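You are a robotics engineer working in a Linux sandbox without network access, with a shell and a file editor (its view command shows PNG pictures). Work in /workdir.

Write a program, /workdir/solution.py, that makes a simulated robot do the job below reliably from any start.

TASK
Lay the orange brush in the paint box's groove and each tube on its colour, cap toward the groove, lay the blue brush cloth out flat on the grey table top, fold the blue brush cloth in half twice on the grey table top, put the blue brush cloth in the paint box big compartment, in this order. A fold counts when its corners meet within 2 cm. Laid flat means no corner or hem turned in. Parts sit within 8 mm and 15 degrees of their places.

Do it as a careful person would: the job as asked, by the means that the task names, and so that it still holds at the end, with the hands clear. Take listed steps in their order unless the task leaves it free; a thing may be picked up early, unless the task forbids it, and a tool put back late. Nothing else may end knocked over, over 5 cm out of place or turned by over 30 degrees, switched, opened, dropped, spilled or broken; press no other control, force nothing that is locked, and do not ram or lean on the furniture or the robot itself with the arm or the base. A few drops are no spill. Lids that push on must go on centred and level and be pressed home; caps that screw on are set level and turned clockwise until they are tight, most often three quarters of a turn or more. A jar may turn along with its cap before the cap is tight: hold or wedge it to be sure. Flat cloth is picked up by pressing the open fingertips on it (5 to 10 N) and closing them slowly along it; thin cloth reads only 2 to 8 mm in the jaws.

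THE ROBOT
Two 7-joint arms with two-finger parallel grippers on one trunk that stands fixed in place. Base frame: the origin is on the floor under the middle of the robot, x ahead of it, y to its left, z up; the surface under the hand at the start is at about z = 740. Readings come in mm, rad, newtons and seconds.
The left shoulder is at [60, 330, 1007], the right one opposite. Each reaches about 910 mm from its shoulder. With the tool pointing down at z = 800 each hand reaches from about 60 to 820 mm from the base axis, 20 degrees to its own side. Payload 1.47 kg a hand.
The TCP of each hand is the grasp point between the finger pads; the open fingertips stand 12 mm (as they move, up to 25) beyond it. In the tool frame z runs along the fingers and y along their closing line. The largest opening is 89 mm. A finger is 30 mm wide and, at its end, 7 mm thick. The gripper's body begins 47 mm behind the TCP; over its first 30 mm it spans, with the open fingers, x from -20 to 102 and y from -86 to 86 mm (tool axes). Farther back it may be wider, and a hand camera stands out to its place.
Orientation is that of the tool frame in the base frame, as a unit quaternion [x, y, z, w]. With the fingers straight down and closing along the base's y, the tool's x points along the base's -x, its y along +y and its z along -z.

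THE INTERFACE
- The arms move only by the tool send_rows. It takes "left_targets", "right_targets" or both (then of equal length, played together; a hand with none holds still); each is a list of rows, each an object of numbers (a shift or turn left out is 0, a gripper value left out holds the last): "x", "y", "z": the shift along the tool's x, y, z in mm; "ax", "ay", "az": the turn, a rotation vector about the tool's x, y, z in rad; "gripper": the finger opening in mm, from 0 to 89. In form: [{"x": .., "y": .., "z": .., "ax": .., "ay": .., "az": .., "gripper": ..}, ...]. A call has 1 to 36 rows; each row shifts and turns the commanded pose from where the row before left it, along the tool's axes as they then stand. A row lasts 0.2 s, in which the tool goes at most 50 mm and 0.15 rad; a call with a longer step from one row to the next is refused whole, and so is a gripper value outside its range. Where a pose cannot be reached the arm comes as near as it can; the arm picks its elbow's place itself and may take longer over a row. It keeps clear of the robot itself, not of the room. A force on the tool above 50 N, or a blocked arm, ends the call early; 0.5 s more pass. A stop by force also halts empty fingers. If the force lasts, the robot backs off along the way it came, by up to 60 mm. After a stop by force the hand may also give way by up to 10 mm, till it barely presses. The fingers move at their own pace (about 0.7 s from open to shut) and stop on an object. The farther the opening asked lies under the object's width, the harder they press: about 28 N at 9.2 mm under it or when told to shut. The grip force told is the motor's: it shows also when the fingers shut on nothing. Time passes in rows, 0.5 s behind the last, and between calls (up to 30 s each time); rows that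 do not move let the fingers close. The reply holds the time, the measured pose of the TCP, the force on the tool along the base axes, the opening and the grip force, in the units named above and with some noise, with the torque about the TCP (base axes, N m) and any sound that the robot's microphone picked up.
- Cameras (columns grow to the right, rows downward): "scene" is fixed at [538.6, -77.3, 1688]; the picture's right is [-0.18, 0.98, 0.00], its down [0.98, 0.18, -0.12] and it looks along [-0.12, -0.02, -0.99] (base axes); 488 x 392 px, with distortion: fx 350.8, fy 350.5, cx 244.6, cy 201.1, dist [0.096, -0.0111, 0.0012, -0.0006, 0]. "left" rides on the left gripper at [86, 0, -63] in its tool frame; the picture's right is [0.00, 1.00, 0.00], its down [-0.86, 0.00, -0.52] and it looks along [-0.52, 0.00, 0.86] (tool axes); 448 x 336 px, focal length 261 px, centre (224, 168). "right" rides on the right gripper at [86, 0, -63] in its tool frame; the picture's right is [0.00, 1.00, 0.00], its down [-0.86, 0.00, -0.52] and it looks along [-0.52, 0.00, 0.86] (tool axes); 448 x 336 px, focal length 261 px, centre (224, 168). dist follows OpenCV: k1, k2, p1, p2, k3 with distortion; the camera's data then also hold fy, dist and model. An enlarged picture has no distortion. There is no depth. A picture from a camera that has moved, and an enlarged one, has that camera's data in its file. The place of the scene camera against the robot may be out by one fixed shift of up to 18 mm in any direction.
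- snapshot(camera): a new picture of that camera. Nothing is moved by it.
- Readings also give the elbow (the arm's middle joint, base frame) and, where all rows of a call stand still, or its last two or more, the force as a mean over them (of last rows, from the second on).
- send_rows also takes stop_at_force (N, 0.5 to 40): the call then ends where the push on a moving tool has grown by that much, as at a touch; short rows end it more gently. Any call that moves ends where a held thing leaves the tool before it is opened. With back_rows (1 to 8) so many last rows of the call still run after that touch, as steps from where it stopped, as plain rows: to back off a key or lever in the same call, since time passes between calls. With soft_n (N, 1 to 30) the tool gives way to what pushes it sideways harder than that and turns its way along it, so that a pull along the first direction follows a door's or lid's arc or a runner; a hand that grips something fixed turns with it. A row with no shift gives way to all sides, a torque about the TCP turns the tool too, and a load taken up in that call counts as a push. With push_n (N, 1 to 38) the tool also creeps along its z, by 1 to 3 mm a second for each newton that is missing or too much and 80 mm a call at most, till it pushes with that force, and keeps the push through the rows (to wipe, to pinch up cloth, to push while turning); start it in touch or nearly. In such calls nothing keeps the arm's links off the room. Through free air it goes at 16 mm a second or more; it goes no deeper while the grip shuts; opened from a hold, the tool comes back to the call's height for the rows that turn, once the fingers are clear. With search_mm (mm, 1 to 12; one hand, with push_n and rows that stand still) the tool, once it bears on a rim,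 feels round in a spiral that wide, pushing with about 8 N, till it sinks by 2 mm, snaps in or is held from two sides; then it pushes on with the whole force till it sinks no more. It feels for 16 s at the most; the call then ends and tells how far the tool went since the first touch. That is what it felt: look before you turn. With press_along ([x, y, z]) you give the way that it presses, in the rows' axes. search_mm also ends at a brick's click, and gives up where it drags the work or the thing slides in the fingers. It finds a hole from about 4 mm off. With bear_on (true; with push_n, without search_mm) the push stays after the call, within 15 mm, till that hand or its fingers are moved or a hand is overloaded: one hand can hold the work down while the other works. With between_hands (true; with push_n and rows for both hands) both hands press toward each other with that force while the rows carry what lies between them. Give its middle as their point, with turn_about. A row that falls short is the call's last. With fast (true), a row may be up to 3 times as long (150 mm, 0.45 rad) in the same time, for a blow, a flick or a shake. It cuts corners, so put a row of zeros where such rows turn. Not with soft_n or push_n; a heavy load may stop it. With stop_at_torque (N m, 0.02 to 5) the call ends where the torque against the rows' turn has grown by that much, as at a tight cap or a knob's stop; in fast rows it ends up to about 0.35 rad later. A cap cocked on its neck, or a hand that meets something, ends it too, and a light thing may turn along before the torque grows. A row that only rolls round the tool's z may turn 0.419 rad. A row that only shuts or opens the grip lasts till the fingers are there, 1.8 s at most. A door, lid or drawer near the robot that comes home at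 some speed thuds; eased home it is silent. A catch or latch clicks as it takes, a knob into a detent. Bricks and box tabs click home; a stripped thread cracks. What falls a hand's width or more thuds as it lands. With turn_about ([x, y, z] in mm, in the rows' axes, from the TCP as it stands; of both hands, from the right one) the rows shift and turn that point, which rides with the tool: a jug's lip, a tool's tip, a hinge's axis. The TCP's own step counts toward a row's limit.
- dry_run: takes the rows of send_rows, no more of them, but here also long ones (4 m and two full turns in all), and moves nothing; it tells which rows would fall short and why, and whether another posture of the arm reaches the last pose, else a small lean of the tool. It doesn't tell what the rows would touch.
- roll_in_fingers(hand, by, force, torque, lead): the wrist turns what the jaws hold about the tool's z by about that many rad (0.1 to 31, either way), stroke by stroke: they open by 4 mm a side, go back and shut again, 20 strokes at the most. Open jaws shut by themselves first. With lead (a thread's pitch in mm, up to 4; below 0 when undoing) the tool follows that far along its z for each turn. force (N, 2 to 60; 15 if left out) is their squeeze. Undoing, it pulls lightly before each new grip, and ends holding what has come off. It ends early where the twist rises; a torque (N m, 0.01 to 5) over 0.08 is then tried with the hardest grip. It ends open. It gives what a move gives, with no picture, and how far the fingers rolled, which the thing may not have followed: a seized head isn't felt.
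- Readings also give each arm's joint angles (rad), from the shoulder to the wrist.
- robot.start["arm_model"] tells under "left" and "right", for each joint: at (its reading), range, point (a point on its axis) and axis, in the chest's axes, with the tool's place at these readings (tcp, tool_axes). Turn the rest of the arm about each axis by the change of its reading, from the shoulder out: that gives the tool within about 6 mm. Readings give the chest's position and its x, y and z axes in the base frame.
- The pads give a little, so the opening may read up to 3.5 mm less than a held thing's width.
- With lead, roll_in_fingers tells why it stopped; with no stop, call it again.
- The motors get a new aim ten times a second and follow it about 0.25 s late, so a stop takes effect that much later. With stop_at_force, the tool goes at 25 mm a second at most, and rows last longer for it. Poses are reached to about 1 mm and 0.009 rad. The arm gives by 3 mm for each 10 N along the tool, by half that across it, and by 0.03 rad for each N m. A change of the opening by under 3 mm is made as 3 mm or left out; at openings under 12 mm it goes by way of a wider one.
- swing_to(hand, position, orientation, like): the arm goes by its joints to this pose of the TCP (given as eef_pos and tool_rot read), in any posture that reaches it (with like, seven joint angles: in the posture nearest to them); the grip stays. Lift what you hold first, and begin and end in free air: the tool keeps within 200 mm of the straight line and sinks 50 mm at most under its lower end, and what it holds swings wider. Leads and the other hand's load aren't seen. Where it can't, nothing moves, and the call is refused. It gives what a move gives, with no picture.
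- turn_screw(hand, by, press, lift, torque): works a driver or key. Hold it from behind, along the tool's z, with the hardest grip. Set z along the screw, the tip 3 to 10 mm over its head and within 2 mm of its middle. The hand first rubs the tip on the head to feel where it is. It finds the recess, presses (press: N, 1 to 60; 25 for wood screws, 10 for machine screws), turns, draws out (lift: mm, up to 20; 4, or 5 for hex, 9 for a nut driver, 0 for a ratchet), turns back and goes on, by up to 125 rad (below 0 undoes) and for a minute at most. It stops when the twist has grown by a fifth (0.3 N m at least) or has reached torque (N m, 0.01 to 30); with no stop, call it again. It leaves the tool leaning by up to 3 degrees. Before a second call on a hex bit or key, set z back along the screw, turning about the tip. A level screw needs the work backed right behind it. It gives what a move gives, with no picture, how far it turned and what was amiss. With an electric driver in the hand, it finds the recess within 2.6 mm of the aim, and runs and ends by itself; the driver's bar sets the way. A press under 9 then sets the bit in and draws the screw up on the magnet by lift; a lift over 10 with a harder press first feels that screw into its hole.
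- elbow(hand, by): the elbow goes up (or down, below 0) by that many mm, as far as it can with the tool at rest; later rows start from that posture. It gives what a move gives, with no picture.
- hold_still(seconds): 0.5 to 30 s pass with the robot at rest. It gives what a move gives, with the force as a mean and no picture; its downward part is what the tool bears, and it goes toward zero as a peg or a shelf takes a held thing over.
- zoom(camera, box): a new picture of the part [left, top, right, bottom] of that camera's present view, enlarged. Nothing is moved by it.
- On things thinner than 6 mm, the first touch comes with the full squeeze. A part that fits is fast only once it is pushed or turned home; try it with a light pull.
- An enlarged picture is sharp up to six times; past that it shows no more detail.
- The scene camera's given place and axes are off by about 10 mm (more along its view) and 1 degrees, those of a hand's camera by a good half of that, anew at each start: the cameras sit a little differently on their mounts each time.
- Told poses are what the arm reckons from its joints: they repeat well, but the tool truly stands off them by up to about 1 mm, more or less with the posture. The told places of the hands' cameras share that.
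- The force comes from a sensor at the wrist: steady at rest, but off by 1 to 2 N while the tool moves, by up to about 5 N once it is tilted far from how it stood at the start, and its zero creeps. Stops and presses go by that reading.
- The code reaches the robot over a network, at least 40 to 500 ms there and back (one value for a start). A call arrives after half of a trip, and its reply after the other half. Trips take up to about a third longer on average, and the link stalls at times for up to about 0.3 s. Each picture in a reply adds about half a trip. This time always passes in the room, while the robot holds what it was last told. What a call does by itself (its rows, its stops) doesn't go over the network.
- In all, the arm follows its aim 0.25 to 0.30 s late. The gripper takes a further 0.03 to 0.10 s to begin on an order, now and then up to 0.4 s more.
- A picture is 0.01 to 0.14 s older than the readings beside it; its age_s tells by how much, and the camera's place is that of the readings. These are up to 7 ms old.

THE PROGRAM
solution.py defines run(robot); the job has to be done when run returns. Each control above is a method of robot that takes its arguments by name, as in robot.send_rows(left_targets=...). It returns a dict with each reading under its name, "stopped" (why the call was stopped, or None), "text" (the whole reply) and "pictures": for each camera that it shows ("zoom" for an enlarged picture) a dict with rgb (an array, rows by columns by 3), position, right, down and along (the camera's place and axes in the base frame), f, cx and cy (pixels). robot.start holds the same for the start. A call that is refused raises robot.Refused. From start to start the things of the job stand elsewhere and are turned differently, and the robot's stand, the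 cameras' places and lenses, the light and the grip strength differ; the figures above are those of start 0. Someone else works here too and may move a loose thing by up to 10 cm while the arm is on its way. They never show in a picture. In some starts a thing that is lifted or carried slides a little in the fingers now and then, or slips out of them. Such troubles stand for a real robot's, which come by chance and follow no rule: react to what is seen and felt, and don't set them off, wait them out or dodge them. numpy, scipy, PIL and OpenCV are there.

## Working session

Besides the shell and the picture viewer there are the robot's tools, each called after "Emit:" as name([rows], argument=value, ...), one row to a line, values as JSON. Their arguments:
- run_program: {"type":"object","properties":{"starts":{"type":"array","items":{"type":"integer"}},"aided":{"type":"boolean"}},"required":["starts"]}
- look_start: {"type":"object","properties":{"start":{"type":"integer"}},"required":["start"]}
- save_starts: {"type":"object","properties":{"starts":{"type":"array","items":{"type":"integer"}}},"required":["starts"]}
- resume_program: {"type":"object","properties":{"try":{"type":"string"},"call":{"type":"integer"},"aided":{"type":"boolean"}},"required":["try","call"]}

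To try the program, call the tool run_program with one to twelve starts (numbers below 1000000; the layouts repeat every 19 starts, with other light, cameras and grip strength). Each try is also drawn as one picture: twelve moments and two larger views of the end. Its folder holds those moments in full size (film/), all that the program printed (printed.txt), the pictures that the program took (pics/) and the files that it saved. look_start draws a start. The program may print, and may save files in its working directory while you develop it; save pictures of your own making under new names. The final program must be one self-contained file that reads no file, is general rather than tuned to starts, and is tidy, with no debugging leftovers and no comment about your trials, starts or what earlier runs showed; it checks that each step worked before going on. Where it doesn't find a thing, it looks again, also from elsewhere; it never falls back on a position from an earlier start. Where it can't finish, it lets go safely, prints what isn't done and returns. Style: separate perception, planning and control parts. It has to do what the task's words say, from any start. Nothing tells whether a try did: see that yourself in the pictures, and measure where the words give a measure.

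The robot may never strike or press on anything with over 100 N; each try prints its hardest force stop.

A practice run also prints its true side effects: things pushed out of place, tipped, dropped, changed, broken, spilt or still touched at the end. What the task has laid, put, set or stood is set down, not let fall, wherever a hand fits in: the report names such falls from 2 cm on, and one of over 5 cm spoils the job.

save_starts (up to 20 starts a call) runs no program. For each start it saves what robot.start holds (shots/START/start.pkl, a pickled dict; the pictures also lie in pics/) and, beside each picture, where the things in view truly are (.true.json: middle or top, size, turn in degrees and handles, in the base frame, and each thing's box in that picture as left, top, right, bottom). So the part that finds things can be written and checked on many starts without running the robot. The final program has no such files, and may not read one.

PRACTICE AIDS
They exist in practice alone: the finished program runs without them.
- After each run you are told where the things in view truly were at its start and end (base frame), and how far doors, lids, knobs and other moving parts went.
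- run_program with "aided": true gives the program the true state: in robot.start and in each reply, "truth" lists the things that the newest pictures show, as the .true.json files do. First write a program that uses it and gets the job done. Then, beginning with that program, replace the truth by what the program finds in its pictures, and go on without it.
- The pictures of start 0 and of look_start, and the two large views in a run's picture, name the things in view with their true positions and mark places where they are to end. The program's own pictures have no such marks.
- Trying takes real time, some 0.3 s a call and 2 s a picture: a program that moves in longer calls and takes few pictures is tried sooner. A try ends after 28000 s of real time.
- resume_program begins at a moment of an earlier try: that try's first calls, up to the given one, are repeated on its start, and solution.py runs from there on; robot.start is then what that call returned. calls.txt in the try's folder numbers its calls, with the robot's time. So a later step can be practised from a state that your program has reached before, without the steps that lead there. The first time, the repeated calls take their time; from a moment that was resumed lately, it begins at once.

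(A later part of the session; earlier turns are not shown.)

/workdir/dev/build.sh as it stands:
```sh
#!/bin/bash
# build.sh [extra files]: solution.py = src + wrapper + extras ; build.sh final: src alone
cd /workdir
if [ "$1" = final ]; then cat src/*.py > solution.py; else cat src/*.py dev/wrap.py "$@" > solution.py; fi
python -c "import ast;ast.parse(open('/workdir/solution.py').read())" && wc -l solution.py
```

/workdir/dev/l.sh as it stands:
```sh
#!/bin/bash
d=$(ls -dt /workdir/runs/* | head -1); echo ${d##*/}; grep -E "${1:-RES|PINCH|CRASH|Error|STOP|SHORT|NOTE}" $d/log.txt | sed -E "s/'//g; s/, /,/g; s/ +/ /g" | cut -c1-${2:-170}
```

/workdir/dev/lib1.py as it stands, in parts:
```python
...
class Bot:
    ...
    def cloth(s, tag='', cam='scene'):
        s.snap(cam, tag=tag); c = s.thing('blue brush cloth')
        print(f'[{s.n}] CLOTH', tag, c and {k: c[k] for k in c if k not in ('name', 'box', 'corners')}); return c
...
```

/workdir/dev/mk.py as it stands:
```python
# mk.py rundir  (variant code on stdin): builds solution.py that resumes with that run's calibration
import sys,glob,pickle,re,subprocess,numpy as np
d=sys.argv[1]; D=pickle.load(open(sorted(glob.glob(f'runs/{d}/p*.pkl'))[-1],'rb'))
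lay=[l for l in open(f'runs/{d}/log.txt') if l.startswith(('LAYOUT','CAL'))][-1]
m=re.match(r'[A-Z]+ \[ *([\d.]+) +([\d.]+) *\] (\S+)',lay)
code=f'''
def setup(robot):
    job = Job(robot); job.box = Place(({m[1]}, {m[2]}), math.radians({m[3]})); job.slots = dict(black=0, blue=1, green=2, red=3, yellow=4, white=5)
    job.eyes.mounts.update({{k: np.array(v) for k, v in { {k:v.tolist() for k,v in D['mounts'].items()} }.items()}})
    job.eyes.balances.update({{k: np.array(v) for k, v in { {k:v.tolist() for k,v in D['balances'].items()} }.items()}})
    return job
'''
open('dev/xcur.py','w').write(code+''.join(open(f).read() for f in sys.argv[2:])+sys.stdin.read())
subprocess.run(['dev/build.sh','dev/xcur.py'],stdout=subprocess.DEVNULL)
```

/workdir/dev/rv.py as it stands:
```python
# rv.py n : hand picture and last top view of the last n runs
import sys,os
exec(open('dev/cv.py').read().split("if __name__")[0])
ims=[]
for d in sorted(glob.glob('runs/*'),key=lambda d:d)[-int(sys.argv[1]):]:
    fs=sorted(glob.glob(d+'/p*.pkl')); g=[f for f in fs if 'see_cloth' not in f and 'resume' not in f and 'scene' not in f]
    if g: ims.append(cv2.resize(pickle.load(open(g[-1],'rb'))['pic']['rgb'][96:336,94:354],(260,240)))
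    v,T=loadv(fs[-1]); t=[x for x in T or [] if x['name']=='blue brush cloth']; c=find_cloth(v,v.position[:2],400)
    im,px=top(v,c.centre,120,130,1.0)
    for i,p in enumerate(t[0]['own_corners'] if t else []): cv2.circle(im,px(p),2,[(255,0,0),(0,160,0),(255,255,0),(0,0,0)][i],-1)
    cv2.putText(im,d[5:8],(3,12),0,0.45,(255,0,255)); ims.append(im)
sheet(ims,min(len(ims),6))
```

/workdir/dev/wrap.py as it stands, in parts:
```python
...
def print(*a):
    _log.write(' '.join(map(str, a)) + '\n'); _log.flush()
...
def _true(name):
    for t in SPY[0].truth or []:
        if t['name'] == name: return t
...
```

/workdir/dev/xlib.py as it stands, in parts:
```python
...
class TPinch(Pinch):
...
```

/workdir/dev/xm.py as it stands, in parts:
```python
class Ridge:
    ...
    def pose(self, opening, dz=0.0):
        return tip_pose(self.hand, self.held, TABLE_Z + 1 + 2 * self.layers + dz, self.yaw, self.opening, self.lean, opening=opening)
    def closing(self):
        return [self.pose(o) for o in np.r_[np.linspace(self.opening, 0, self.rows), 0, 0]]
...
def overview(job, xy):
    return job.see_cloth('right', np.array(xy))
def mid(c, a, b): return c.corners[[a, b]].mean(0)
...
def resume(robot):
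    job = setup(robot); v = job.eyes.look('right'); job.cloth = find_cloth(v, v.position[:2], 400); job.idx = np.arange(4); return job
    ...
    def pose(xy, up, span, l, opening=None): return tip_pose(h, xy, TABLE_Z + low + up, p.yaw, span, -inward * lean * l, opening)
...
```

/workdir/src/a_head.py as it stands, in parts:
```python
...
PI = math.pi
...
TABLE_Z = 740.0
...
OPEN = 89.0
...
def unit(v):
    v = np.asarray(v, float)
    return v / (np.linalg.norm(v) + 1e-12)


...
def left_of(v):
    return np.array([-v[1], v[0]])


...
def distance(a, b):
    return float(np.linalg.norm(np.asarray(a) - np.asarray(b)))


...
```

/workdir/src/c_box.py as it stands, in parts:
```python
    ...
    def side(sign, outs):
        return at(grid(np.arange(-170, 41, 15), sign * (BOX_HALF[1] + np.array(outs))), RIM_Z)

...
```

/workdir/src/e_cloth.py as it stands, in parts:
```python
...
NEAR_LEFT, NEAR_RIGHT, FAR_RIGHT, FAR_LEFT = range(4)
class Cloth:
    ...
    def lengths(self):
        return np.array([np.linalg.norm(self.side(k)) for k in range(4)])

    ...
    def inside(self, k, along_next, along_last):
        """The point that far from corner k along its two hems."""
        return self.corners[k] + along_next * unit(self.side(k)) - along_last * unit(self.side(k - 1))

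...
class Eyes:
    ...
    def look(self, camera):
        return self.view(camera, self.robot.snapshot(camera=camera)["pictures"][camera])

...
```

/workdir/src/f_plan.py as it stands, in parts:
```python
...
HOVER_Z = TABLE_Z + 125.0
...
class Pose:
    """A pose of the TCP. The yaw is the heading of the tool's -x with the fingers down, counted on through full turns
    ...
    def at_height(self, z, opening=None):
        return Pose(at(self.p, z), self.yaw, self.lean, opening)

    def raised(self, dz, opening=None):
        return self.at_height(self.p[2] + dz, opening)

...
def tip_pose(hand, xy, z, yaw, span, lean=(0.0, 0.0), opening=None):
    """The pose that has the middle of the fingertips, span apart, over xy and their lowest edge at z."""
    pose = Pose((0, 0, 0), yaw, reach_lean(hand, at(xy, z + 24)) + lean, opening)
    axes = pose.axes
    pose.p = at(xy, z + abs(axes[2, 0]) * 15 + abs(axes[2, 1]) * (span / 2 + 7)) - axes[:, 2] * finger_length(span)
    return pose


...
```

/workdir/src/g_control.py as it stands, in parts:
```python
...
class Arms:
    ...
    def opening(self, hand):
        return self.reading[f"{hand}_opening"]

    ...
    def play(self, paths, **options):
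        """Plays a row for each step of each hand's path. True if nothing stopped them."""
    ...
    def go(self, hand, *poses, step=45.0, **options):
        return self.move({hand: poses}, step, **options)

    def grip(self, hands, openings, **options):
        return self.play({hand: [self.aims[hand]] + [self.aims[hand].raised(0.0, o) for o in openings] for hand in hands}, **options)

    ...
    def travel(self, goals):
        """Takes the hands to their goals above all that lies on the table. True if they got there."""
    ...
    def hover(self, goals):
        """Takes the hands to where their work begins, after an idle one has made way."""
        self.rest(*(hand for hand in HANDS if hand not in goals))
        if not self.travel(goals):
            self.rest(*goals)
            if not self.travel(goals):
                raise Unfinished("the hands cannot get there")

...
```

```bash
cd /workdir && cat src/c_box.py src/d_parts.py; grep -n 'see_cloth-overview' runs/028_start0/log.txt runs/028_start1/log.txt runs/028_start18/log.txt | cut -c1-150; cat runs/028_start0/*.true.json 2>/dev/null | head -5; ls runs/028_start0 | head -30
```

```text
# ---- The box ----

def rib_lines():
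    """Points on the pale strips and dividers, and the direction across each."""
    strips = at(grid(STRIP_U, np.linspace(-118, 118, 26)), RIB_Z - 3.0)
    dividers = at(grid(np.arange(-155, -60, 9.0), DIVIDER_V), RIB_Z - 3.0)
    return np.vstack([strips, dividers]), np.array([(1.0, 0, 0)] * len(strips) + [(0, 1.0, 0)] * len(dividers))


def box_pattern():
    def strips(shifts):
        return at(grid(np.add.outer(STRIP_U, shifts).ravel(), np.linspace(-118, 118, 26)), RIB_Z)

    def side(sign, outs):
        return at(grid(np.arange(-170, 41, 15), sign * (BOX_HALF[1] + np.array(outs))), RIM_Z)

    labels = at(grid(LABEL_U + np.linspace(-16, 16, 5), np.add.outer(SLOT_V, (-7, 0, 7)).ravel()), FLOOR_Z + 4)
    bare = at(grid([-150, -135, GROOVE_U], SLOT_V), FLOOR_Z)
    return Pattern(RIB_Z, [("pale", strips([-1, 1]), strips([-8, 8]), 0.2), ("paint", labels, bare, 0.5)]
                   + [("pale", side(sign, (4, 8, 14, 24)), side(sign, (-3, -8)), 0.5) for sign in (1, -1)])


RIBS = rib_lines()
BOX_PATTERN = box_pattern()


def find_box(view, centre, half, yaws):
    """A rough place of the box, or None."""
    found = BOX_PATTERN.find(view, centre, half, yaws, 3.0)
    return found[0][1] if found and found[0][0] > 0.15 else None


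def grey_balance(view, box):
    """Channel gains that make the table top round the box grey."""
    u, v = BOX_HALF
    ring = np.vstack([grid(-u - np.arange(15, 30, 3), np.arange(-v, v, 3)), grid(np.arange(-u, 0, 3), -v - np.arange(15, 70, 3))])
    points = box.to_base(at(ring, TABLE_Z))
    rgb = np.stack([view.sample(channel, points[view.sees(points)]) for channel in "RGB"], 1) + 1.0
    rgb = rgb[(rgb.min(1) > 60) & (rgb.max(1) < 250) & (rgb.max(1) < 1.35 * rgb.min(1))]
    return np.median(rgb[:, [1]] / rgb, 0) if len(rgb) > 50 else np.ones(3)


def see_ribs(view, box, reach):
    """The rib points that are seen from nearly above, within reach of the model: (points, across, their pixels)."""
    points, across = RIBS
    offsets = np.arange(-reach - 4.0, reach + 4.01, 0.25)
    track = box.to_base(points[:, None] + offsets[:, None] * across[:, None])
    profiles = np.exp(view.sample("pale", track))
    ridge = -ndimage.gaussian_filter1d(profiles, 7.0, order=2, mode="nearest")[:, 16:-16] / profiles.mean(1, keepdims=True)
    best, rows = ridge.argmax(1), np.arange(len(points))
    slant = abs(((box.to_own(view.position) - points[:, :2]) * across[:, :2]).sum(1)) / (view.position[2] - RIB_Z)
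    good = view.sees(track).all(1) & (slant < 0.42) & (ridge[rows, best] > 0.001) & (best > 0) & (best < ridge.shape[1] - 1)
    return points[good], across[good], view.project(track[rows, best + 16])[good]


def rib_errors(view, box, seen):
    """How far, in mm across the ribs, the model stands from where they were seen."""
    points, across, pixels = seen
    here = view.project(box.to_base(points))
    step = view.project(box.to_base(points + across)) - here
    normal = (view.project(box.to_base(points + across[:, [1, 0, 2]])) - here)[:, ::-1] * (1, -1)
    return ((pixels - here) * normal).sum(1) / (step * normal).sum(1)


def fit_box(view, box):
    """The box fitted to its ribs from a close guess, or None if they are not there."""
    for reach in (5.0, 2.5):
        seen = see_ribs(view, box, reach)
        if len(seen[0]) < 20:
            return None
        p = optimize.least_squares(lambda p: np.r_[rib_errors(view, box.moved(p[0], p[1], p[2] / 100), seen), 0.05 * p],
                                   np.zeros(3), loss="cauchy", f_scale=0.6).x
        box = box.moved(p[0], p[1], p[2] / 100)
    on_strips, on_dividers = (seen[1][abs(rib_errors(view, box, seen)) < 1.2] > 0).sum(0)[:2]
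    return box if on_strips >= 26 and on_dividers >= 12 and np.all(BOX_PATTERN.contrasts(view, box)[2:] > 0.25) else None


def read_labels(view, box):
    """The slot of each colour, or None if the labels are not plain to see."""
    patch = grid(LABEL_U + np.linspace(-12, 12, 5), np.linspace(-5, 5, 3))
    points = np.array([box.to_base(at(patch + (0, v), FLOOR_Z)) for v in SLOT_V])
    match = np.array([view.sample(colour, points).mean(1) for colour in COLOURS])
    rows, slots = optimize.linear_sum_assignment(-match)
    return dict(zip(COLOURS, slots.tolist())) if np.sort(match[rows, slots])[1] > 0.3 else None


def see_labels(view, box, slots):
    """The middles of the brightly coloured labels that show whole: (points in the box's frame, their pixels)."""
    points, pixels = [], []
    for colour in BRIGHT_COLOURS:
        point = np.array([LABEL_U, SLOT_V[slots[colour]], FLOOR_Z])
        chart = Chart(box.to_base(point)[:2], 65.0, FLOOR_Z, 0.5)
        weight = view.sample(colour, chart.points) * view.sees(chart.points)
        blobs, _ = ndimage.label(ndimage.binary_opening(weight > 0.5, iterations=6))
        for k in range(1, blobs.max() + 1):
            middle = chart.xy(ndimage.center_of_mass(blobs == k))
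            area = (blobs == k).sum() * chart.step ** 2 / LABEL_AREA
            whole = view.sees(chart.points[ndimage.binary_dilation(blobs == k, iterations=4)]).all()
            if whole and 0.7 < area < 1.35 and distance(middle, box.to_base(point)[:2]) < 35:
                points.append(point)
                pixels.append(view.project(at(middle, FLOOR_Z)))
    return np.reshape(points, (-1, 3)), np.reshape(pixels, (-1, 2))


def calibrate(views, guesses, slots):
    """From views of the box and its rough place in each: its true place, each camera's mount, and the worst misfit."""
    cameras = sorted({view.camera for view in views})
    spread = np.tile(np.repeat((4.0, 0.008), 3), len(cameras))
    labels = [see_labels(view, guess, slots) for view, guess in zip(views, guesses)]
    ribs = []

    def unpack(p):
        mounts = dict(zip(cameras, (p[3:] * spread).reshape(-1, 6)))
        for view in views:
            view.set_mount(mounts[view.camera])
        return guesses[0].moved(p[0], p[1], p[2] / 100), mounts

    def label_errors(view, box, seen):
        points = box.to_base(seen[0])
        scale = np.linalg.norm(points - view.position, axis=1, keepdims=True) / view.pic["f"]
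        return ((seen[1] - view.project(points)) * scale).ravel()

    def errors(p):
        box = unpack(p)[0]
        return np.concatenate([2.0 * label_errors(view, box, seen) for view, seen in zip(views, labels)]
                              + [0.6 * rib_errors(view, box, seen) for view, seen in zip(views, ribs)] + [p[3:]])

    p = np.zeros(3 + len(spread))
    for reach in (4.0, 2.5, 2.5):
        p = optimize.least_squares(errors, p, loss="soft_l1", f_scale=1.0).x
        box, mounts = unpack(p)
        ribs = [see_ribs(view, box, reach) for view in views]
    misfit = max(abs(label_errors(view, box, seen)).mean() if len(seen[0]) > 1 else np.inf for view, seen in zip(views, labels))
    return box, mounts, misfit


# ---- The brush and the tubes ----

def band(along, across, z):
    """Points on both sides of a part's axis; across and z may be functions of the place along it."""
    along = np.asarray(along, float)
    across, z = (f(along) if callable(f) else np.full(len(along), f, float) for f in (across, z))
    return np.vstack([np.c_[along, across, z], np.c_[along, -across, z]])


def tube_pattern(colour):
    def axis(s):
        return TUBE_Z + 0.13 * s

    def top(s):
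        return axis(s) + np.interp(s, (-53, -47, 0, 31, 34, 40, 53), (1, 1, 9, 12.5, 12.5, 9, 9))

    def edge(along, out):
        return band(along, lambda s: tube_half_width(s) + out, axis)

    def back(along):
        return np.vstack([band(along, lambda s: k * tube_half_width(s), lambda s: top(s) - 3 * k) for k in (0.1, 0.3, 0.5)])

    body, sleeve, cap = np.arange(-47, -2, 4), np.arange(4, 29, 4), np.arange(43, 53, 3)
    white = np.vstack([edge(body, -2.0), back([-49, -46])])
    around = np.vstack([edge(body, 1.7), back([-55.5])])
    if colour == "white":
        terms = [("pale", white, around, 0.6),
                 ("pale", np.vstack([edge(sleeve, -2.5), edge(cap, -2.5)]), np.vstack([edge(sleeve, 4.5), edge(cap, 8.0)]), 0.5),
                 ("white", np.vstack([back(sleeve), back(cap)]), NO_POINTS, 0.6),
                 ("pale", np.vstack([back([32.5]), back([43, 46])]), back([36.5]), 0.1)]
    else:
        terms = [("pale", white, around, 0.6),
                 ("pale", back([-4.5, -1.5]), back([3, 6]), 0.7),
                 (colour, np.vstack([back(sleeve), edge(sleeve, -2.5), back(cap)]), back([-9, -3]), 0.6),
                 ("pale", back([33]), np.vstack([back([29]), back([44])]), 0.4)]
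    return Pattern(TUBE_Z + 4, terms)


def brush_pattern():
    def line(along, share, out=0.0):
        return band(along, lambda s: share * brush_half_width(s) + out, BRUSH_Z)

    handle = np.arange(-98, 46, 4)
    return Pattern(BRUSH_Z, [("warm", line(handle, 0.6), line(handle, 1.0, 2.0), 0.35),
                             ("orange", line(np.arange(-101, -88, 3), 0.2), line([-106, -109, -112], 0.0), 0.4),
                             ("orange", line(np.arange(34, 47, 3), 0.5), line(np.arange(51, 64, 3), 0.4), 0.6),
                             ("orange", line(np.arange(85, 95, 3), 0.5), line(np.arange(67, 80, 3), 0.4), 0.6),
                             ("orange", line(np.arange(92, 102, 3), 0.5), line([106, 109, 112], 0.5), 0.6)])


PATTERNS = {BRUSH: brush_pattern(), **{colour: tube_pattern(colour) for colour in COLOURS}}
PART_SCORE = 0.16


def find_part(view, name, centre, half, others=()):
    """The place of a part within half of the centre, or None. Places that other parts take up are passed over."""
    for score, place in PATTERNS[name].find(view, centre, half, turns(3 if name == BRUSH else 7.5), 2.0):
        if score > PART_SCORE and not any(distance(place.to_base((-28, 0)), other.to_base((-28, 0))) < 15 for other in others):
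            return place
    return None


def track_part(view, name, guess):
    """The place of a part that still lies about where it was, or None."""
    found = PATTERNS[name].find(view, guess.xy, 10.0, turns(2.5, guess.yaw, 0.2), 1.5)
    return found[0][1] if found and found[0][0] > PART_SCORE else None


def confirm_part(view, name, place):
    """From a close view, which may not show the part's ends: its place made finer sideways, or None if it is not there."""
    seen = PATTERNS[name].refine(view, place)
    contrasts = PATTERNS[name].contrasts(view, seen)
    along, across = place.to_own(seen.xy)
    if np.isnan(contrasts).all() or np.nanmin(contrasts) < 0.35 or abs(along) > 8 or abs(across) > 4:
        return None
    return place.moved(0.0, 0.6 * across)


runs/028_start0/log.txt:81:[63] PIC right see_cloth-overview-mid_fold1
runs/028_start0/log.txt:97:[74] PIC right see_cloth-overview-hem_fold2
runs/028_start0/log.txt:114:[86] PIC right see_cloth-overview-edge_carry
runs/028_start1/log.txt:90:[69] PIC right see_cloth-overview-mid_fold1
runs/028_start1/log.txt:106:[80] PIC right see_cloth-overview-hem_fold2
runs/028_start1/log.txt:123:[92] PIC right see_cloth-overview-edge_carry
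runs/028_start18/log.txt:76:[59] PIC right see_cloth-overview-mid_fold1
runs/028_start18/log.txt:95:[73] PIC right see_cloth-overview-hem_fold2
runs/028_start18/log.txt:112:[85] PIC right see_cloth-overview-edge_carry
calls.txt
film
film.png
log.txt
p002_scene_search_box-survey-flat.pkl
p004_right_approach_box-survey-flat.pkl
p006_right_survey-flat-experiment.pkl
p009_left_approach_box-survey-flat.pkl
p011_left_survey-flat-experiment.pkl
p013_left_survey-flat-experiment.pkl
p015_left_survey-flat-experiment.pkl
p017_left_see_cloth-uncover-flat.pkl
p019_left_reach_cloth-slide_cloth-uncover.pkl
p022_left_see_cloth-reach_cloth-slide_cloth.pkl
p032_left_see_cloth-uncover-flat.pkl
p034_left_see_cloth-lay_flat-flat.pkl
p036_left_reach_cloth-slide_cloth-lay_flat.pkl
p037_right_reach_cloth-slide_cloth-lay_flat.pkl
p046_right_see_cloth-lay_flat-flat.pkl
p063_right_see_cloth-overview-mid_fold1.pkl
p071_right_hem_fold2-experiment.pkl
p074_right_see_cloth-overview-hem_fold2.pkl
p082_right_edge_carry-spine_carry-experiment.pkl
p086_right_see_cloth-overview-edge_carry.pkl
pics
printed.txt
solution.py
```

```bash
cd /workdir && cat > dev/xc.py <<'EOF'
def sh(job, tag, h='right'):
    job.eyes.look(h); t = _true('blue brush cloth')
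    if t is None: job.eyes.look('scene'); t = _true('blue brush cloth')
    if t is None: print('RES', tag, 'none'); return
    C = np.array(t['own_corners'], float)
    if not hasattr(job, 'order'): job.order = np.argsort(C[:, 2], kind='stable'); job.C0 = C[job.order[0]].copy()
    C = C[job.order]
    print('RES', tag, f'o{job.arms.opening(h):.1f}', 'b', ','.join(str(int(x)) for x in (C[0] - job.C0).round()), '|', *[','.join(str(int(x)) for x in (p - C[0]).round()) for p in C[1:]], f'max {max(distance(a, b) for a in C for b in C):.0f}')
def carry2(job, hem, inward, bite, gap, force, drop=2, up=72, run=110, lean=0.3, near_yaw=-PI, log=True, still=1.0, rows=9, out=None, h='right'):
    A = job.arms; c = job.cloth; L = (lambda t: sh(job, t, h)) if log else (lambda t: None)
    p = TPinch(h, hem, inward, bite, bite + gap, 4, near_yaw); p.drop = drop; p.still = still; p.rows = rows
    A.hover({h: p.pose(p.opening).at_height(HOVER_Z, p.opening)}); sh(job, 'pre', h)
    A.go(h, p.pose(p.opening, 35), step=25); A.go(h, p.pose(p.opening, 4), step=12); A.grip([h], [None] * 5, push_n=force); L('press')
    A.play({h: p.closing()}, push_n=force); L('shut')
    def P(on, z, l=0.0, opening=None): return tip_pose(h, p.held - inward * on, TABLE_Z + z, p.yaw, opening or 10, inward * lean * l, opening)
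    A.go(h, A.aims[h].raised(15), step=8); L('up15')
    A.go(h, P(0, up * 0.5), P(run * 0.3, up), P(run * 0.6, up), step=12); sh(job, 'high', h)
    A.go(h, P(run - 10, 16, 1), P(run, 10, 1), step=12); L('down')
    out = out or ((3, 0, 18, 1), (10, 1, 32, 1), (22, 6, 45, 0.8), (36, 25, 45, 0.4), (36, 100, 45, 0))
    A.go(h, *[P(run + on, 10 + z, l, o) for on, z, o, l in out], step=12)
    overview(job, c.centre - inward * run); sh(job, f'end {job.cloth.lengths.round().astype(int).tolist()}', h)
def spine(job): c = job.cloth; return mid(c, NEAR_LEFT, FAR_LEFT), left_of(unit(c.side(FAR_LEFT)))
def edge(job, k, along):
    """side k from corner k to the next; along: from corner k"""
    c = job.cloth; return c.inside(k, along, 0), left_of(unit(c.side(k)))
EOF
python dev/mk.py 028_start1 dev/xlib.py dev/xm.py dev/xc.py <<'EOF'
def experiment(robot):
    job = resume(robot); carry2(job, *spine(job), 70, 12, 12)
EOF
```

```text
(no output)
```

Emit:
resume_program(try="028_start1", call=80, aided=true)

```text
start 1: the program ran to its end; ended at 221 s after 19 calls; force stops 0; side effects: none; picture: runs/029_start1/film.png
truly, at the start (base frame, mm): white small tube middle [548.0, 246.0, 754.0], turned -90.0 degrees; yellow small tube middle [444.0, 114.0, 754.0], turned 90.0 degrees; red small tube middle [548.0, 114.0, 754.0], turned 90.0 degrees; green small tube middle [444.0, 246.0, 754.0], turned -90.0 degrees; blue small tube middle [496.0, 114.0, 754.0], turned 90.0 degrees; black small tube middle [496.0, 246.0, 754.0], turned -90.0 degrees; orange brush middle [589.0, 180.0, 752.0], turned -90.0 degrees; blue brush cloth middle [754.0, 210.0, 745.0], its own corners [[567.0, 351.0, 741.0], [580.0, 63.0, 752.0], [932.0, 63.0, 741.0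], [928.0, 365.0, 741.0]], 100% lying open; grey table top top [572.0, -270.0, 740.0], turned 90.0 degrees; paint box big compartment top [512.0, 180.0, 746.0], turned -90.0 degrees; canvas key middle [441.0, 419.0, 759.0], turned -180.0 degrees; canvas key middle [493.0, 419.0, 759.0], turned -180.0 degrees; canvas key middle [389.0, 419.0, 759.0], turned -180.0 degrees; key rest middle [415.0, 455.0, 748.0], turned -90.0 degrees; canvas key middle [337.0, 419.0, 759.0], turned -180.0 degrees; canvas key middle [441.0, 499.0, 759.0], turned 180.0 degrees
truly, at the end (base frame, mm): white small tube middle [548.0, 246.0, 754.0], turned -90.0 degrees; yellow small tube middle [444.0, 114.0, 754.0], turned 90.0 degrees; red small tube middle [548.0, 114.0, 754.0], turned 90.0 degrees; green small tube middle [444.0, 246.0, 754.0], turned -90.0 degrees; blue small tube middle [496.0, 114.0, 754.0], turned 90.0 degrees; black small tube middle [496.0, 246.0, 754.0], turned -90.0 degrees; orange brush middle [589.0, 180.0, 752.0], turned -90.0 degrees; blue brush cloth middle [430.0, -132.0, 746.0], its own corners [[525.0, -178.0, 746.0], [513.0, -210.0, 741.0], [515.0, -212.0, 743.0], [517.0, -196.0, 744.0]], 29% lying open; grey table top top [572.0, -270.0, 740.0], turned 90.0 degrees; paint box big compartment top [512.0, 180.0, 746.0], turned -90.0 degrees; canvas key middle [337.0, 499.0, 759.0], turned 180.0 degrees; canvas key middle [389.0, 499.0, 759.0], turned 180.0 degrees; canvas key middle [441.0, 499.0, 759.0], turned 180.0 degrees; canvas key middle [337.0, 419.0, 759.0], turned -180.0 degrees; canvas key middle [389.0, 419.0, 759.0], turned -180.0 degrees; key rest middle [415.0, 455.0, 748.0], turned -90.0 degrees
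```

```bash
cd /workdir && dev/l.sh
```

```text
029_start1
RES pre o81.6 b 0,0,0 | 2,-2,2 -1,4,3 2,9,5 max 11
RES press o83.8 b 1,0,0 | 1,-2,2 -2,4,3 2,9,6 max 12
RES shut o11.5 b 4,-9,0 | 2,-3,2 1,2,3 2,12,5 max 15
RES up15 o6.4 b 2,-16,0 | 2,-3,2 2,5,3 1,17,5 max 20
RES high o6.4 b -2,88,0 | 2,-3,2 5,11,2 11,25,10 max 30
RES down o6.4 b -2,89,0 | 1,-2,2 3,14,3 10,32,6 max 35
RES end [159,190,168,180] o89.0 b -3,88,0 | 2,-2,2 4,14,3 12,32,5 max 36
```

```bash
cd /workdir && cat >> dev/xc.py <<'EOF'
def side_cam(job, y, x=270):
    job.arms.travel({'left': Pose((x, y, TABLE_Z + 70), 0.0, (0.85, 0.0), OPEN)}); job.side = True
    job.arms.hover = job.arms.travel
_sh = sh
def sh(job, tag, h='right'):
    if getattr(job, 'side', 0) and not tag.startswith(('pre', 'end')):
        r = job.eyes.robot.zoom(camera='left', box=[104, 80, 344, 200]); job.n = getattr(job, 'n', 0) + 1
        cv2.imwrite(f'side{job.n:02d}_{tag}.png', r['pictures']['zoom']['rgb'][..., ::-1])
    _sh(job, tag, h)
EOF
cat > dev/sd.py <<'EOF'
import sys,glob,cv2,numpy as np
ims=[]
for d in sorted(glob.glob('runs/*'))[-int(sys.argv[1]):]:
    for f in sorted(glob.glob(d+'/side*.png')):
        im=cv2.imread(f); im=cv2.resize(im,(400,int(400*im.shape[0]/im.shape[1])),interpolation=cv2.INTER_AREA); cv2.putText(im,f.split('/')[-1][4:-4],(3,12),0,0.45,(255,0,255)); ims.append(im)
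c=3
while len(ims)%c: ims.append(ims[0]*0)
cv2.imwrite('v/a.png',np.vstack([np.hstack(ims[i:i+c]) for i in range(0,len(ims),c)]))
EOF
python dev/mk.py 028_start1 dev/xlib.py dev/xm.py dev/xc.py <<'EOF'
def experiment(robot):
    job = resume(robot); side_cam(job, job.cloth.centre[1] + 40, 230); carry2(job, *spine(job), 70, 12, 12)
EOF
```

```text
(no output)
```

Emit:
resume_program(try="028_start1", call=80, aided=true)

```text
start 1: the program ran to its end; ended at 246 s after 30 calls; force stops 0; side effects: none; picture: runs/030_start1/film.png
truly, at the start (base frame, mm): white small tube middle [548.0, 246.0, 754.0], turned -90.0 degrees; yellow small tube middle [444.0, 114.0, 754.0], turned 90.0 degrees; red small tube middle [548.0, 114.0, 754.0], turned 90.0 degrees; green small tube middle [444.0, 246.0, 754.0], turned -90.0 degrees; blue small tube middle [496.0, 114.0, 754.0], turned 90.0 degrees; black small tube middle [496.0, 246.0, 754.0], turned -90.0 degrees; orange brush middle [589.0, 180.0, 752.0], turned -90.0 degrees; blue brush cloth middle [754.0, 210.0, 745.0], its own corners [[567.0, 351.0, 741.0], [580.0, 63.0, 752.0], [932.0, 63.0, 741.0], [928.0, 365.0, 741.0]], 100% lying open; grey table top top [572.0, -270.0, 740.0], turned 90.0 degrees; paint box big compartment top [512.0, 180.0, 746.0], turned -90.0 degrees; canvas key middle [441.0, 419.0, 759.0], turned -180.0 degrees; canvas key middle [493.0, 419.0, 759.0], turned -180.0 degrees; canvas key middle [389.0, 419.0, 759.0], turned -180.0 degrees; key rest middle [415.0, 455.0, 748.0], turned -90.0 degrees; canvas key middle [337.0, 419.0, 759.0], turned -180.0 degrees; canvas key middle [441.0, 499.0, 759.0], turned 180.0 degrees
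truly, at the end (base frame, mm): white small tube middle [548.0, 246.0, 754.0], turned -90.0 degrees; yellow small tube middle [444.0, 114.0, 754.0], turned 90.0 degrees; red small tube middle [548.0, 114.0, 754.0], turned 90.0 degrees; green small tube middle [444.0, 246.0, 754.0], turned -90.0 degrees; blue small tube middle [496.0, 114.0, 754.0], turned 90.0 degrees; black small tube middle [496.0, 246.0, 754.0], turned -90.0 degrees; orange brush middle [589.0, 180.0, 752.0], turned -90.0 degrees; blue brush cloth middle [430.0, -134.0, 746.0], its own corners [[525.0, -179.0, 745.0], [514.0, -211.0, 741.0], [515.0, -214.0, 743.0], [514.0, -200.0, 744.0]], 28% lying open; grey table top top [572.0, -270.0, 740.0], turned 90.0 degrees; paint box big compartment top [512.0, 180.0, 746.0], turned -90.0 degrees; canvas key middle [337.0, 499.0, 759.0], turned 180.0 degrees; canvas key middle [389.0, 499.0, 759.0], turned 180.0 degrees; canvas key middle [441.0, 499.0, 759.0], turned 180.0 degrees; canvas key middle [337.0, 419.0, 759.0], turned -180.0 degrees; canvas key middle [389.0, 419.0, 759.0], turned -180.0 degrees; key rest middle [415.0, 455.0, 748.0], turned -90.0 degrees
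```

```bash
cd /workdir && dev/l.sh; python dev/sd.py 1
```

```text
030_start1
 SHORT left hand out of reach,approached as far as the arm can: row 19 (row 19: the arm would meet the other arm; short by 19.0 mm and 0.122 rad)
 SHORT left hand out of reach,approached as far as the arm can: row 1 (row 1: the arm would meet the other arm; short by 30.0 mm and 0.07 rad)
 SHORT left hand out of reach,approached as far as the arm can: row 6 (row 6: the arm would meet the other arm; short by 15.0 mm and 0.07 rad)
RES pre o81.6 b 0,0,0 | 2,-2,2 -1,4,3 2,9,5 max 11
 STOP stopped in row 1 (left hand): the arm was blocked (arm near the other arm); the commanded pose is now the measured one
RES press o83.8 b 1,0,0 | 1,-2,2 -1,4,3 2,9,6 max 12
RES shut o12.2 b 10,5,0 | 2,-2,2 0,3,3 3,9,5 max 11
RES up15 o9.9 b 6,-6,0 | 1,-3,2 -1,3,3 1,11,9 max 16
RES high o9.9 b -2,88,0 | 2,-3,2 1,8,3 12,24,8 max 29
RES down o9.9 b -2,88,0 | 1,-3,2 0,11,3 10,32,4 max 36
RES end [161,187,164,180] o89.0 b -2,87,0 | 1,-3,2 0,11,3 11,32,4 max 36
```

View /workdir/v/a.png

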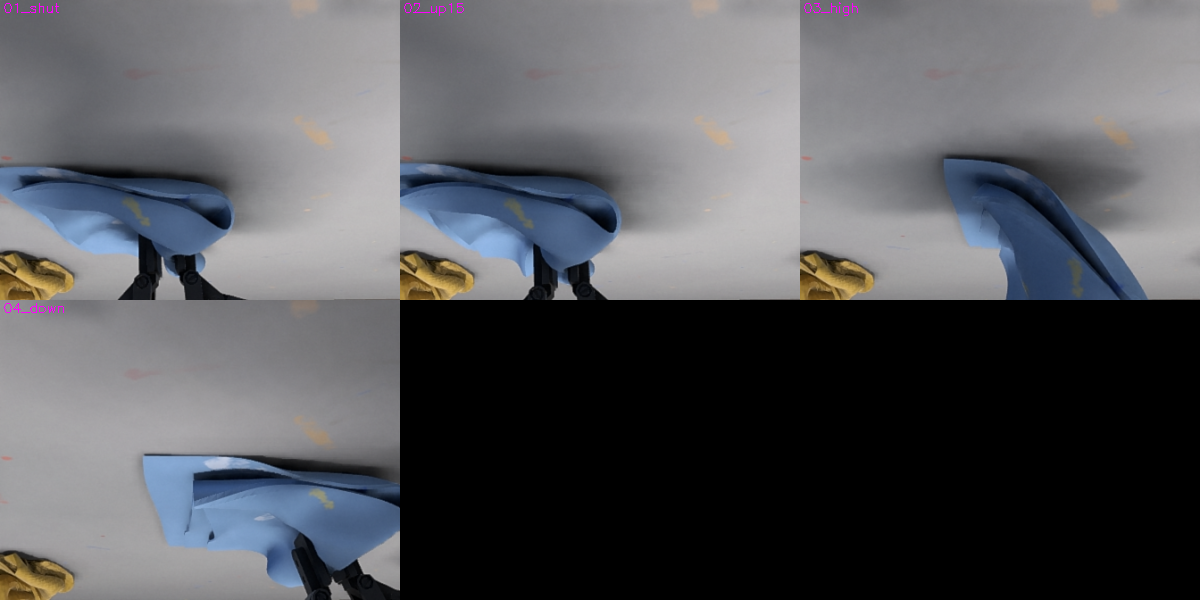

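```bash
cd /workdir && sed -i "s/\[..., ::-1\])$/[::-1, ::-1, ::-1])/" dev/xc.py && python dev/mk.py 028_start1 dev/xlib.py dev/xm.py dev/xc.py <<'EOF'
def experiment(robot):
    job = resume(robot); carry2(job, *edge(job, NEAR_RIGHT, 115), 60, 12, 12, up=90, run=100)
EOF
```

```text
(no output)
```

Emit:
resume_program(try="028_start1", call=80, aided=true)

```text
start 1: the program ran to its end; ended at 222 s after 20 calls; force stops 0; side effects: none; picture: runs/031_start1/film.png
truly, at the start (base frame, mm): white small tube middle [548.0, 246.0, 754.0], turned -90.0 degrees; yellow small tube middle [444.0, 114.0, 754.0], turned 90.0 degrees; red small tube middle [548.0, 114.0, 754.0], turned 90.0 degrees; green small tube middle [444.0, 246.0, 754.0], turned -90.0 degrees; blue small tube middle [496.0, 114.0, 754.0], turned 90.0 degrees; black small tube middle [496.0, 246.0, 754.0], turned -90.0 degrees; orange brush middle [589.0, 180.0, 752.0], turned -90.0 degrees; blue brush cloth middle [754.0, 210.0, 745.0], its own corners [[567.0, 351.0, 741.0], [580.0, 63.0, 752.0], [932.0, 63.0, 741.0], [928.0, 365.0, 741.0]], 100% lying open; grey table top top [572.0, -270.0, 740.0], turned 90.0 degrees; paint box big compartment top [512.0, 180.0, 746.0], turned -90.0 degrees; canvas key middle [441.0, 419.0, 759.0], turned -180.0 degrees; canvas key middle [493.0, 419.0, 759.0], turned -180.0 degrees; canvas key middle [389.0, 419.0, 759.0], turned -180.0 degrees; key rest middle [415.0, 455.0, 748.0], turned -90.0 degrees; canvas key middle [337.0, 419.0, 759.0], turned -180.0 degrees; canvas key middle [441.0, 499.0, 759.0], turned 180.0 degrees
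truly, at the end (base frame, mm): white small tube middle [548.0, 246.0, 754.0], turned -90.0 degrees; yellow small tube middle [444.0, 114.0, 754.0], turned 90.0 degrees; red small tube middle [548.0, 114.0, 754.0], turned 90.0 degrees; green small tube middle [444.0, 246.0, 754.0], turned -90.0 degrees; blue small tube middle [496.0, 114.0, 754.0], turned 90.0 degrees; black small tube middle [496.0, 246.0, 754.0], turned -90.0 degrees; orange brush middle [589.0, 180.0, 752.0], turned -90.0 degrees; blue brush cloth middle [439.0, -324.0, 750.0], its own corners [[518.0, -386.0, 758.0], [487.0, -373.0, 741.0], [508.0, -388.0, 749.0], [514.0, -387.0, 757.0]], 25% lying open; grey table top top [572.0, -270.0, 740.0], turned 90.0 degrees; paint box big compartment top [512.0, 180.0, 746.0], turned -90.0 degrees; canvas key middle [337.0, 499.0, 759.0], turned 180.0 degrees; canvas key middle [389.0, 499.0, 759.0], turned 180.0 degrees; canvas key middle [441.0, 499.0, 759.0], turned 180.0 degrees; canvas key middle [337.0, 419.0, 759.0], turned -180.0 degrees; canvas key middle [389.0, 419.0, 759.0], turned -180.0 degrees; key rest middle [415.0, 455.0, 748.0], turned -90.0 degrees
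```

```bash
cd /workdir && dev/l.sh; python dev/mk.py 028_start1 dev/xlib.py dev/xm.py dev/xc.py <<'EOF'
def experiment(robot):
    job = resume(robot); carry2(job, *edge(job, FAR_RIGHT, 55), 50, 12, 12, up=120, run=100, near_yaw=-PI/2)
EOF
```

```text
031_start1
RES pre o71.7 b 0,0,0 | 2,-2,2 -1,4,3 2,9,5 max 11
RES press o73.6 b 1,0,0 | 1,-2,2 -2,4,3 1,9,5 max 11
RES shut o6.1 b -19,40,17 | 4,-9,15 10,12,34 10,36,29 max 48
RES up15 o4.8 b -22,42,25 | 6,-10,12 10,7,34 9,35,29 max 48
RES high o4.8 b -21,-16,103 | 6,-9,12 11,12,32 6,40,27 max 51
RES down o4.8 b -20,-60,22 | 7,-11,9 12,1,34 5,29,42 max 52
RES end [177,139,142,189] o89.0 b -29,-75,0 | 21,-15,8 27,-14,16 31,-13,17 max 38
```

Emit:
resume_program(try="028_start1", call=80, aided=true)

```text
start 1: the program ran to its end; ended at 227 s after 20 calls; force stops 0; side effects: none; picture: runs/032_start1/film.png
truly, at the start (base frame, mm): white small tube middle [548.0, 246.0, 754.0], turned -90.0 degrees; yellow small tube middle [444.0, 114.0, 754.0], turned 90.0 degrees; red small tube middle [548.0, 114.0, 754.0], turned 90.0 degrees; green small tube middle [444.0, 246.0, 754.0], turned -90.0 degrees; blue small tube middle [496.0, 114.0, 754.0], turned 90.0 degrees; black small tube middle [496.0, 246.0, 754.0], turned -90.0 degrees; orange brush middle [589.0, 180.0, 752.0], turned -90.0 degrees; blue brush cloth middle [754.0, 210.0, 745.0], its own corners [[567.0, 351.0, 741.0], [580.0, 63.0, 752.0], [932.0, 63.0, 741.0], [928.0, 365.0, 741.0]], 100% lying open; grey table top top [572.0, -270.0, 740.0], turned 90.0 degrees; paint box big compartment top [512.0, 180.0, 746.0], turned -90.0 degrees; canvas key middle [441.0, 419.0, 759.0], turned -180.0 degrees; canvas key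 middle [493.0, 419.0, 759.0], turned -180.0 degrees; canvas key middle [389.0, 419.0, 759.0], turned -180.0 degrees; key rest middle [415.0, 455.0, 748.0], turned -90.0 degrees; canvas key middle [337.0, 419.0, 759.0], turned -180.0 degrees; canvas key middle [441.0, 499.0, 759.0], turned 180.0 degrees
truly, at the end (base frame, mm): white small tube middle [548.0, 246.0, 754.0], turned -90.0 degrees; yellow small tube middle [444.0, 114.0, 754.0], turned 90.0 degrees; red small tube middle [548.0, 114.0, 754.0], turned 90.0 degrees; green small tube middle [444.0, 246.0, 754.0], turned -90.0 degrees; blue small tube middle [496.0, 114.0, 754.0], turned 90.0 degrees; black small tube middle [496.0, 246.0, 754.0], turned -90.0 degrees; orange brush middle [589.0, 180.0, 752.0], turned -90.0 degrees; blue brush cloth middle [546.0, -222.0, 749.0], its own corners [[623.0, -292.0, 769.0], [602.0, -310.0, 741.0], [624.0, -273.0, 741.0], [612.0, -283.0, 754.0]], 25% lying open; grey table top top [572.0, -270.0, 740.0], turned 90.0 degrees; paint box big compartment top [512.0, 180.0, 746.0], turned -90.0 degrees; canvas key middle [337.0, 499.0, 759.0], turned 180.0 degrees; canvas key middle [389.0, 499.0, 759.0], turned 180.0 degrees; canvas key middle [441.0, 499.0, 759.0], turned 180.0 degrees; canvas key middle [337.0, 419.0, 759.0], turned -180.0 degrees; canvas key middle [389.0, 419.0, 759.0], turned -180.0 degrees; key rest middle [415.0, 455.0, 748.0], turned -90.0 degrees
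```

```bash
cd /workdir && dev/l.sh; python dev/rv.py 2
```

```text
032_start1
RES pre o61.4 b 0,0,0 | 2,-2,2 -1,4,3 2,9,5 max 11
RES press o63.4 b 1,0,0 | 1,-2,2 -2,4,4 1,9,6 max 12
RES shut o3.5 b 0,3,0 | -22,16,24 -29,20,5 -48,11,37 max 62
RES up15 o3.5 b -4,1,0 | -21,16,27 -34,21,13 -47,10,45 max 66
RES high o3.5 b 85,-10,0 | -51,21,128 -63,29,122 -77,19,153 max 172
RES down o3.5 b 86,-12,0 | -4,30,24 -23,28,18 -27,16,47 max 57
RES end [152,188,157,165] o89.0 b 86,-12,0 | 22,37,0 10,27,13 21,18,28 max 43
```

View /workdir/v/a.png

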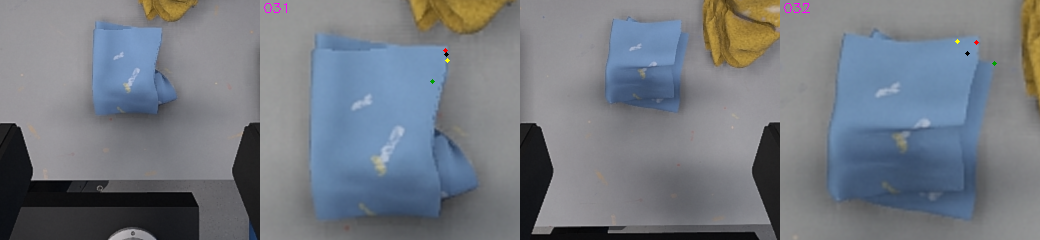

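```bash
cd /workdir && python dev/mk.py 028_start1 dev/xlib.py dev/xm.py dev/xc.py <<'EOF'
def experiment(robot):
    job = resume(robot); carry2(job, *edge(job, NEAR_LEFT, 70), 60, 12, 12, up=110, run=60, near_yaw=-PI/2)
EOF
```

```text
(no output)
```

Emit:
resume_program(try="028_start1", call=80, aided=true)

```text
start 1: the program ran to its end; ended at 224 s after 19 calls; force stops 0; side effects: none; picture: runs/033_start1/film.png
truly, at the start (base frame, mm): white small tube middle [548.0, 246.0, 754.0], turned -90.0 degrees; yellow small tube middle [444.0, 114.0, 754.0], turned 90.0 degrees; red small tube middle [548.0, 114.0, 754.0], turned 90.0 degrees; green small tube middle [444.0, 246.0, 754.0], turned -90.0 degrees; blue small tube middle [496.0, 114.0, 754.0], turned 90.0 degrees; black small tube middle [496.0, 246.0, 754.0], turned -90.0 degrees; orange brush middle [589.0, 180.0, 752.0], turned -90.0 degrees; blue brush cloth middle [754.0, 210.0, 745.0], its own corners [[567.0, 351.0, 741.0], [580.0, 63.0, 752.0], [932.0, 63.0, 741.0], [928.0, 365.0, 741.0]], 100% lying open; grey table top top [572.0, -270.0, 740.0], turned 90.0 degrees; paint box big compartment top [512.0, 180.0, 746.0], turned -90.0 degrees; canvas key middle [441.0, 419.0, 759.0], turned -180.0 degrees; canvas key middle [493.0, 419.0, 759.0], turned -180.0 degrees; canvas key middle [389.0, 419.0, 759.0], turned -180.0 degrees; key rest middle [415.0, 455.0, 748.0], turned -90.0 degrees; canvas key middle [337.0, 419.0, 759.0], turned -180.0 degrees; canvas key middle [441.0, 499.0, 759.0], turned 180.0 degrees
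truly, at the end (base frame, mm): white small tube middle [548.0, 246.0, 754.0], turned -90.0 degrees; yellow small tube middle [444.0, 114.0, 754.0], turned 90.0 degrees; red small tube middle [548.0, 114.0, 754.0], turned 90.0 degrees; green small tube middle [444.0, 246.0, 754.0], turned -90.0 degrees; blue small tube middle [496.0, 114.0, 754.0], turned 90.0 degrees; black small tube middle [496.0, 246.0, 754.0], turned -90.0 degrees; orange brush middle [589.0, 180.0, 752.0], turned -90.0 degrees; blue brush cloth middle [352.0, -211.0, 753.0], its own corners [[444.0, -268.0, 747.0], [419.0, -268.0, 741.0], [425.0, -280.0, 742.0], [430.0, -273.0, 745.0]], 22% lying open; grey table top top [572.0, -270.0, 740.0], turned 90.0 degrees; paint box big compartment top [512.0, 180.0, 746.0], turned -90.0 degrees; canvas key middle [337.0, 499.0, 759.0], turned 180.0 degrees; canvas key middle [389.0, 499.0, 759.0], turned 180.0 degrees; canvas key middle [441.0, 499.0, 759.0], turned 180.0 degrees; canvas key middle [337.0, 419.0, 759.0], turned -180.0 degrees; canvas key middle [389.0, 419.0, 759.0], turned -180.0 degrees; key rest middle [415.0, 455.0, 748.0], turned -90.0 degrees
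```

```bash
cd /workdir && dev/l.sh; python dev/mk.py 028_start1 dev/xlib.py dev/xm.py dev/xc.py <<'EOF'
def experiment(robot):
    job = resume(robot); c = job.cloth; carry2(job, c.corners[0], unit(c.corners[2] - c.corners[0]), 65, 8, 12, up=120, run=60, near_yaw=-0.75 * PI)
EOF
```

```text
033_start1
RES pre o71.7 b 0,0,0 | 2,-2,2 -1,4,3 2,9,5 max 11
RES press o73.6 b 0,0,0 | 2,-2,2 -1,4,3 2,9,5 max 11
RES shut o6.4 b -4,0,0 | 2,-2,2 0,4,3 4,8,7 max 11
RES up15 o4.8 b -3,0,0 | 2,-2,2 0,4,3 -3,6,6 max 10
RES high o4.8 b -95,31,0 | 6,-11,0 2,-7,3 -2,-9,7 max 13
RES down o4.8 b -94,30,0 | 5,-12,2 9,-5,3 17,-10,5 max 20
RES end [148,171,145,153] o89.0 b -97,30,0 | 6,-12,1 11,-5,4 25,0,6 max 26
```

Emit:
resume_program(try="028_start1", call=80, aided=true)

```text
start 1: the program ran to its end; ended at 224 s after 20 calls; force stops 0; side effects: none; picture: runs/034_start1/film.png
truly, at the start (base frame, mm): white small tube middle [548.0, 246.0, 754.0], turned -90.0 degrees; yellow small tube middle [444.0, 114.0, 754.0], turned 90.0 degrees; red small tube middle [548.0, 114.0, 754.0], turned 90.0 degrees; green small tube middle [444.0, 246.0, 754.0], turned -90.0 degrees; blue small tube middle [496.0, 114.0, 754.0], turned 90.0 degrees; black small tube middle [496.0, 246.0, 754.0], turned -90.0 degrees; orange brush middle [589.0, 180.0, 752.0], turned -90.0 degrees; blue brush cloth middle [754.0, 210.0, 745.0], its own corners [[567.0, 351.0, 741.0], [580.0, 63.0, 752.0], [932.0, 63.0, 741.0], [928.0, 365.0, 741.0]], 100% lying open; grey table top top [572.0, -270.0, 740.0], turned 90.0 degrees; paint box big compartment top [512.0, 180.0, 746.0], turned -90.0 degrees; canvas key middle [441.0, 419.0, 759.0], turned -180.0 degrees;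 canvas key middle [493.0, 419.0, 759.0], turned -180.0 degrees; canvas key middle [389.0, 419.0, 759.0], turned -180.0 degrees; key rest middle [415.0, 455.0, 748.0], turned -90.0 degrees; canvas key middle [337.0, 419.0, 759.0], turned -180.0 degrees; canvas key middle [441.0, 499.0, 759.0], turned 180.0 degrees
truly, at the end (base frame, mm): white small tube middle [548.0, 246.0, 754.0], turned -90.0 degrees; yellow small tube middle [444.0, 114.0, 754.0], turned 90.0 degrees; red small tube middle [548.0, 114.0, 754.0], turned 90.0 degrees; green small tube middle [444.0, 246.0, 754.0], turned -90.0 degrees; blue small tube middle [496.0, 114.0, 754.0], turned 90.0 degrees; black small tube middle [496.0, 246.0, 754.0], turned -90.0 degrees; orange brush middle [589.0, 180.0, 752.0], turned -90.0 degrees; blue brush cloth middle [357.0, -162.0, 754.0], its own corners [[421.0, -219.0, 746.0], [423.0, -224.0, 741.0], [424.0, -226.0, 743.0], [421.0, -220.0, 744.0]], 19% lying open; grey table top top [572.0, -270.0, 740.0], turned 90.0 degrees; paint box big compartment top [512.0, 180.0, 746.0], turned -90.0 degrees; canvas key middle [337.0, 499.0, 759.0], turned 180.0 degrees; canvas key middle [389.0, 499.0, 759.0], turned 180.0 degrees; canvas key middle [441.0, 499.0, 759.0], turned 180.0 degrees; canvas key middle [337.0, 419.0, 759.0], turned -180.0 degrees; canvas key middle [389.0, 419.0, 759.0], turned -180.0 degrees; key rest middle [415.0, 455.0, 748.0], turned -90.0 degrees
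```

```bash
cd /workdir && dev/l.sh; python dev/rv.py 2
```

```text
034_start1
RES pre o73.0 b 0,0,0 | 2,-2,2 -1,4,3 2,9,5 max 11
RES press o74.2 b 0,0,0 | 2,-2,2 -1,4,3 2,9,6 max 12
RES shut o4.8 b -3,5,0 | 2,-3,2 -1,3,3 2,7,7 max 11
RES up15 o4.5 b -2,4,0 | 2,-2,2 -1,3,3 2,8,6 max 11
RES high o4.5 b -92,74,0 | 1,-1,2 -1,4,3 -2,7,6 max 9
RES down o4.5 b -93,74,0 | 2,-2,2 -2,4,3 -2,7,5 max 10
RES end [119,184,142,141] o89.0 b -93,74,0 | 1,-2,2 -2,4,3 -2,5,5 max 8
```

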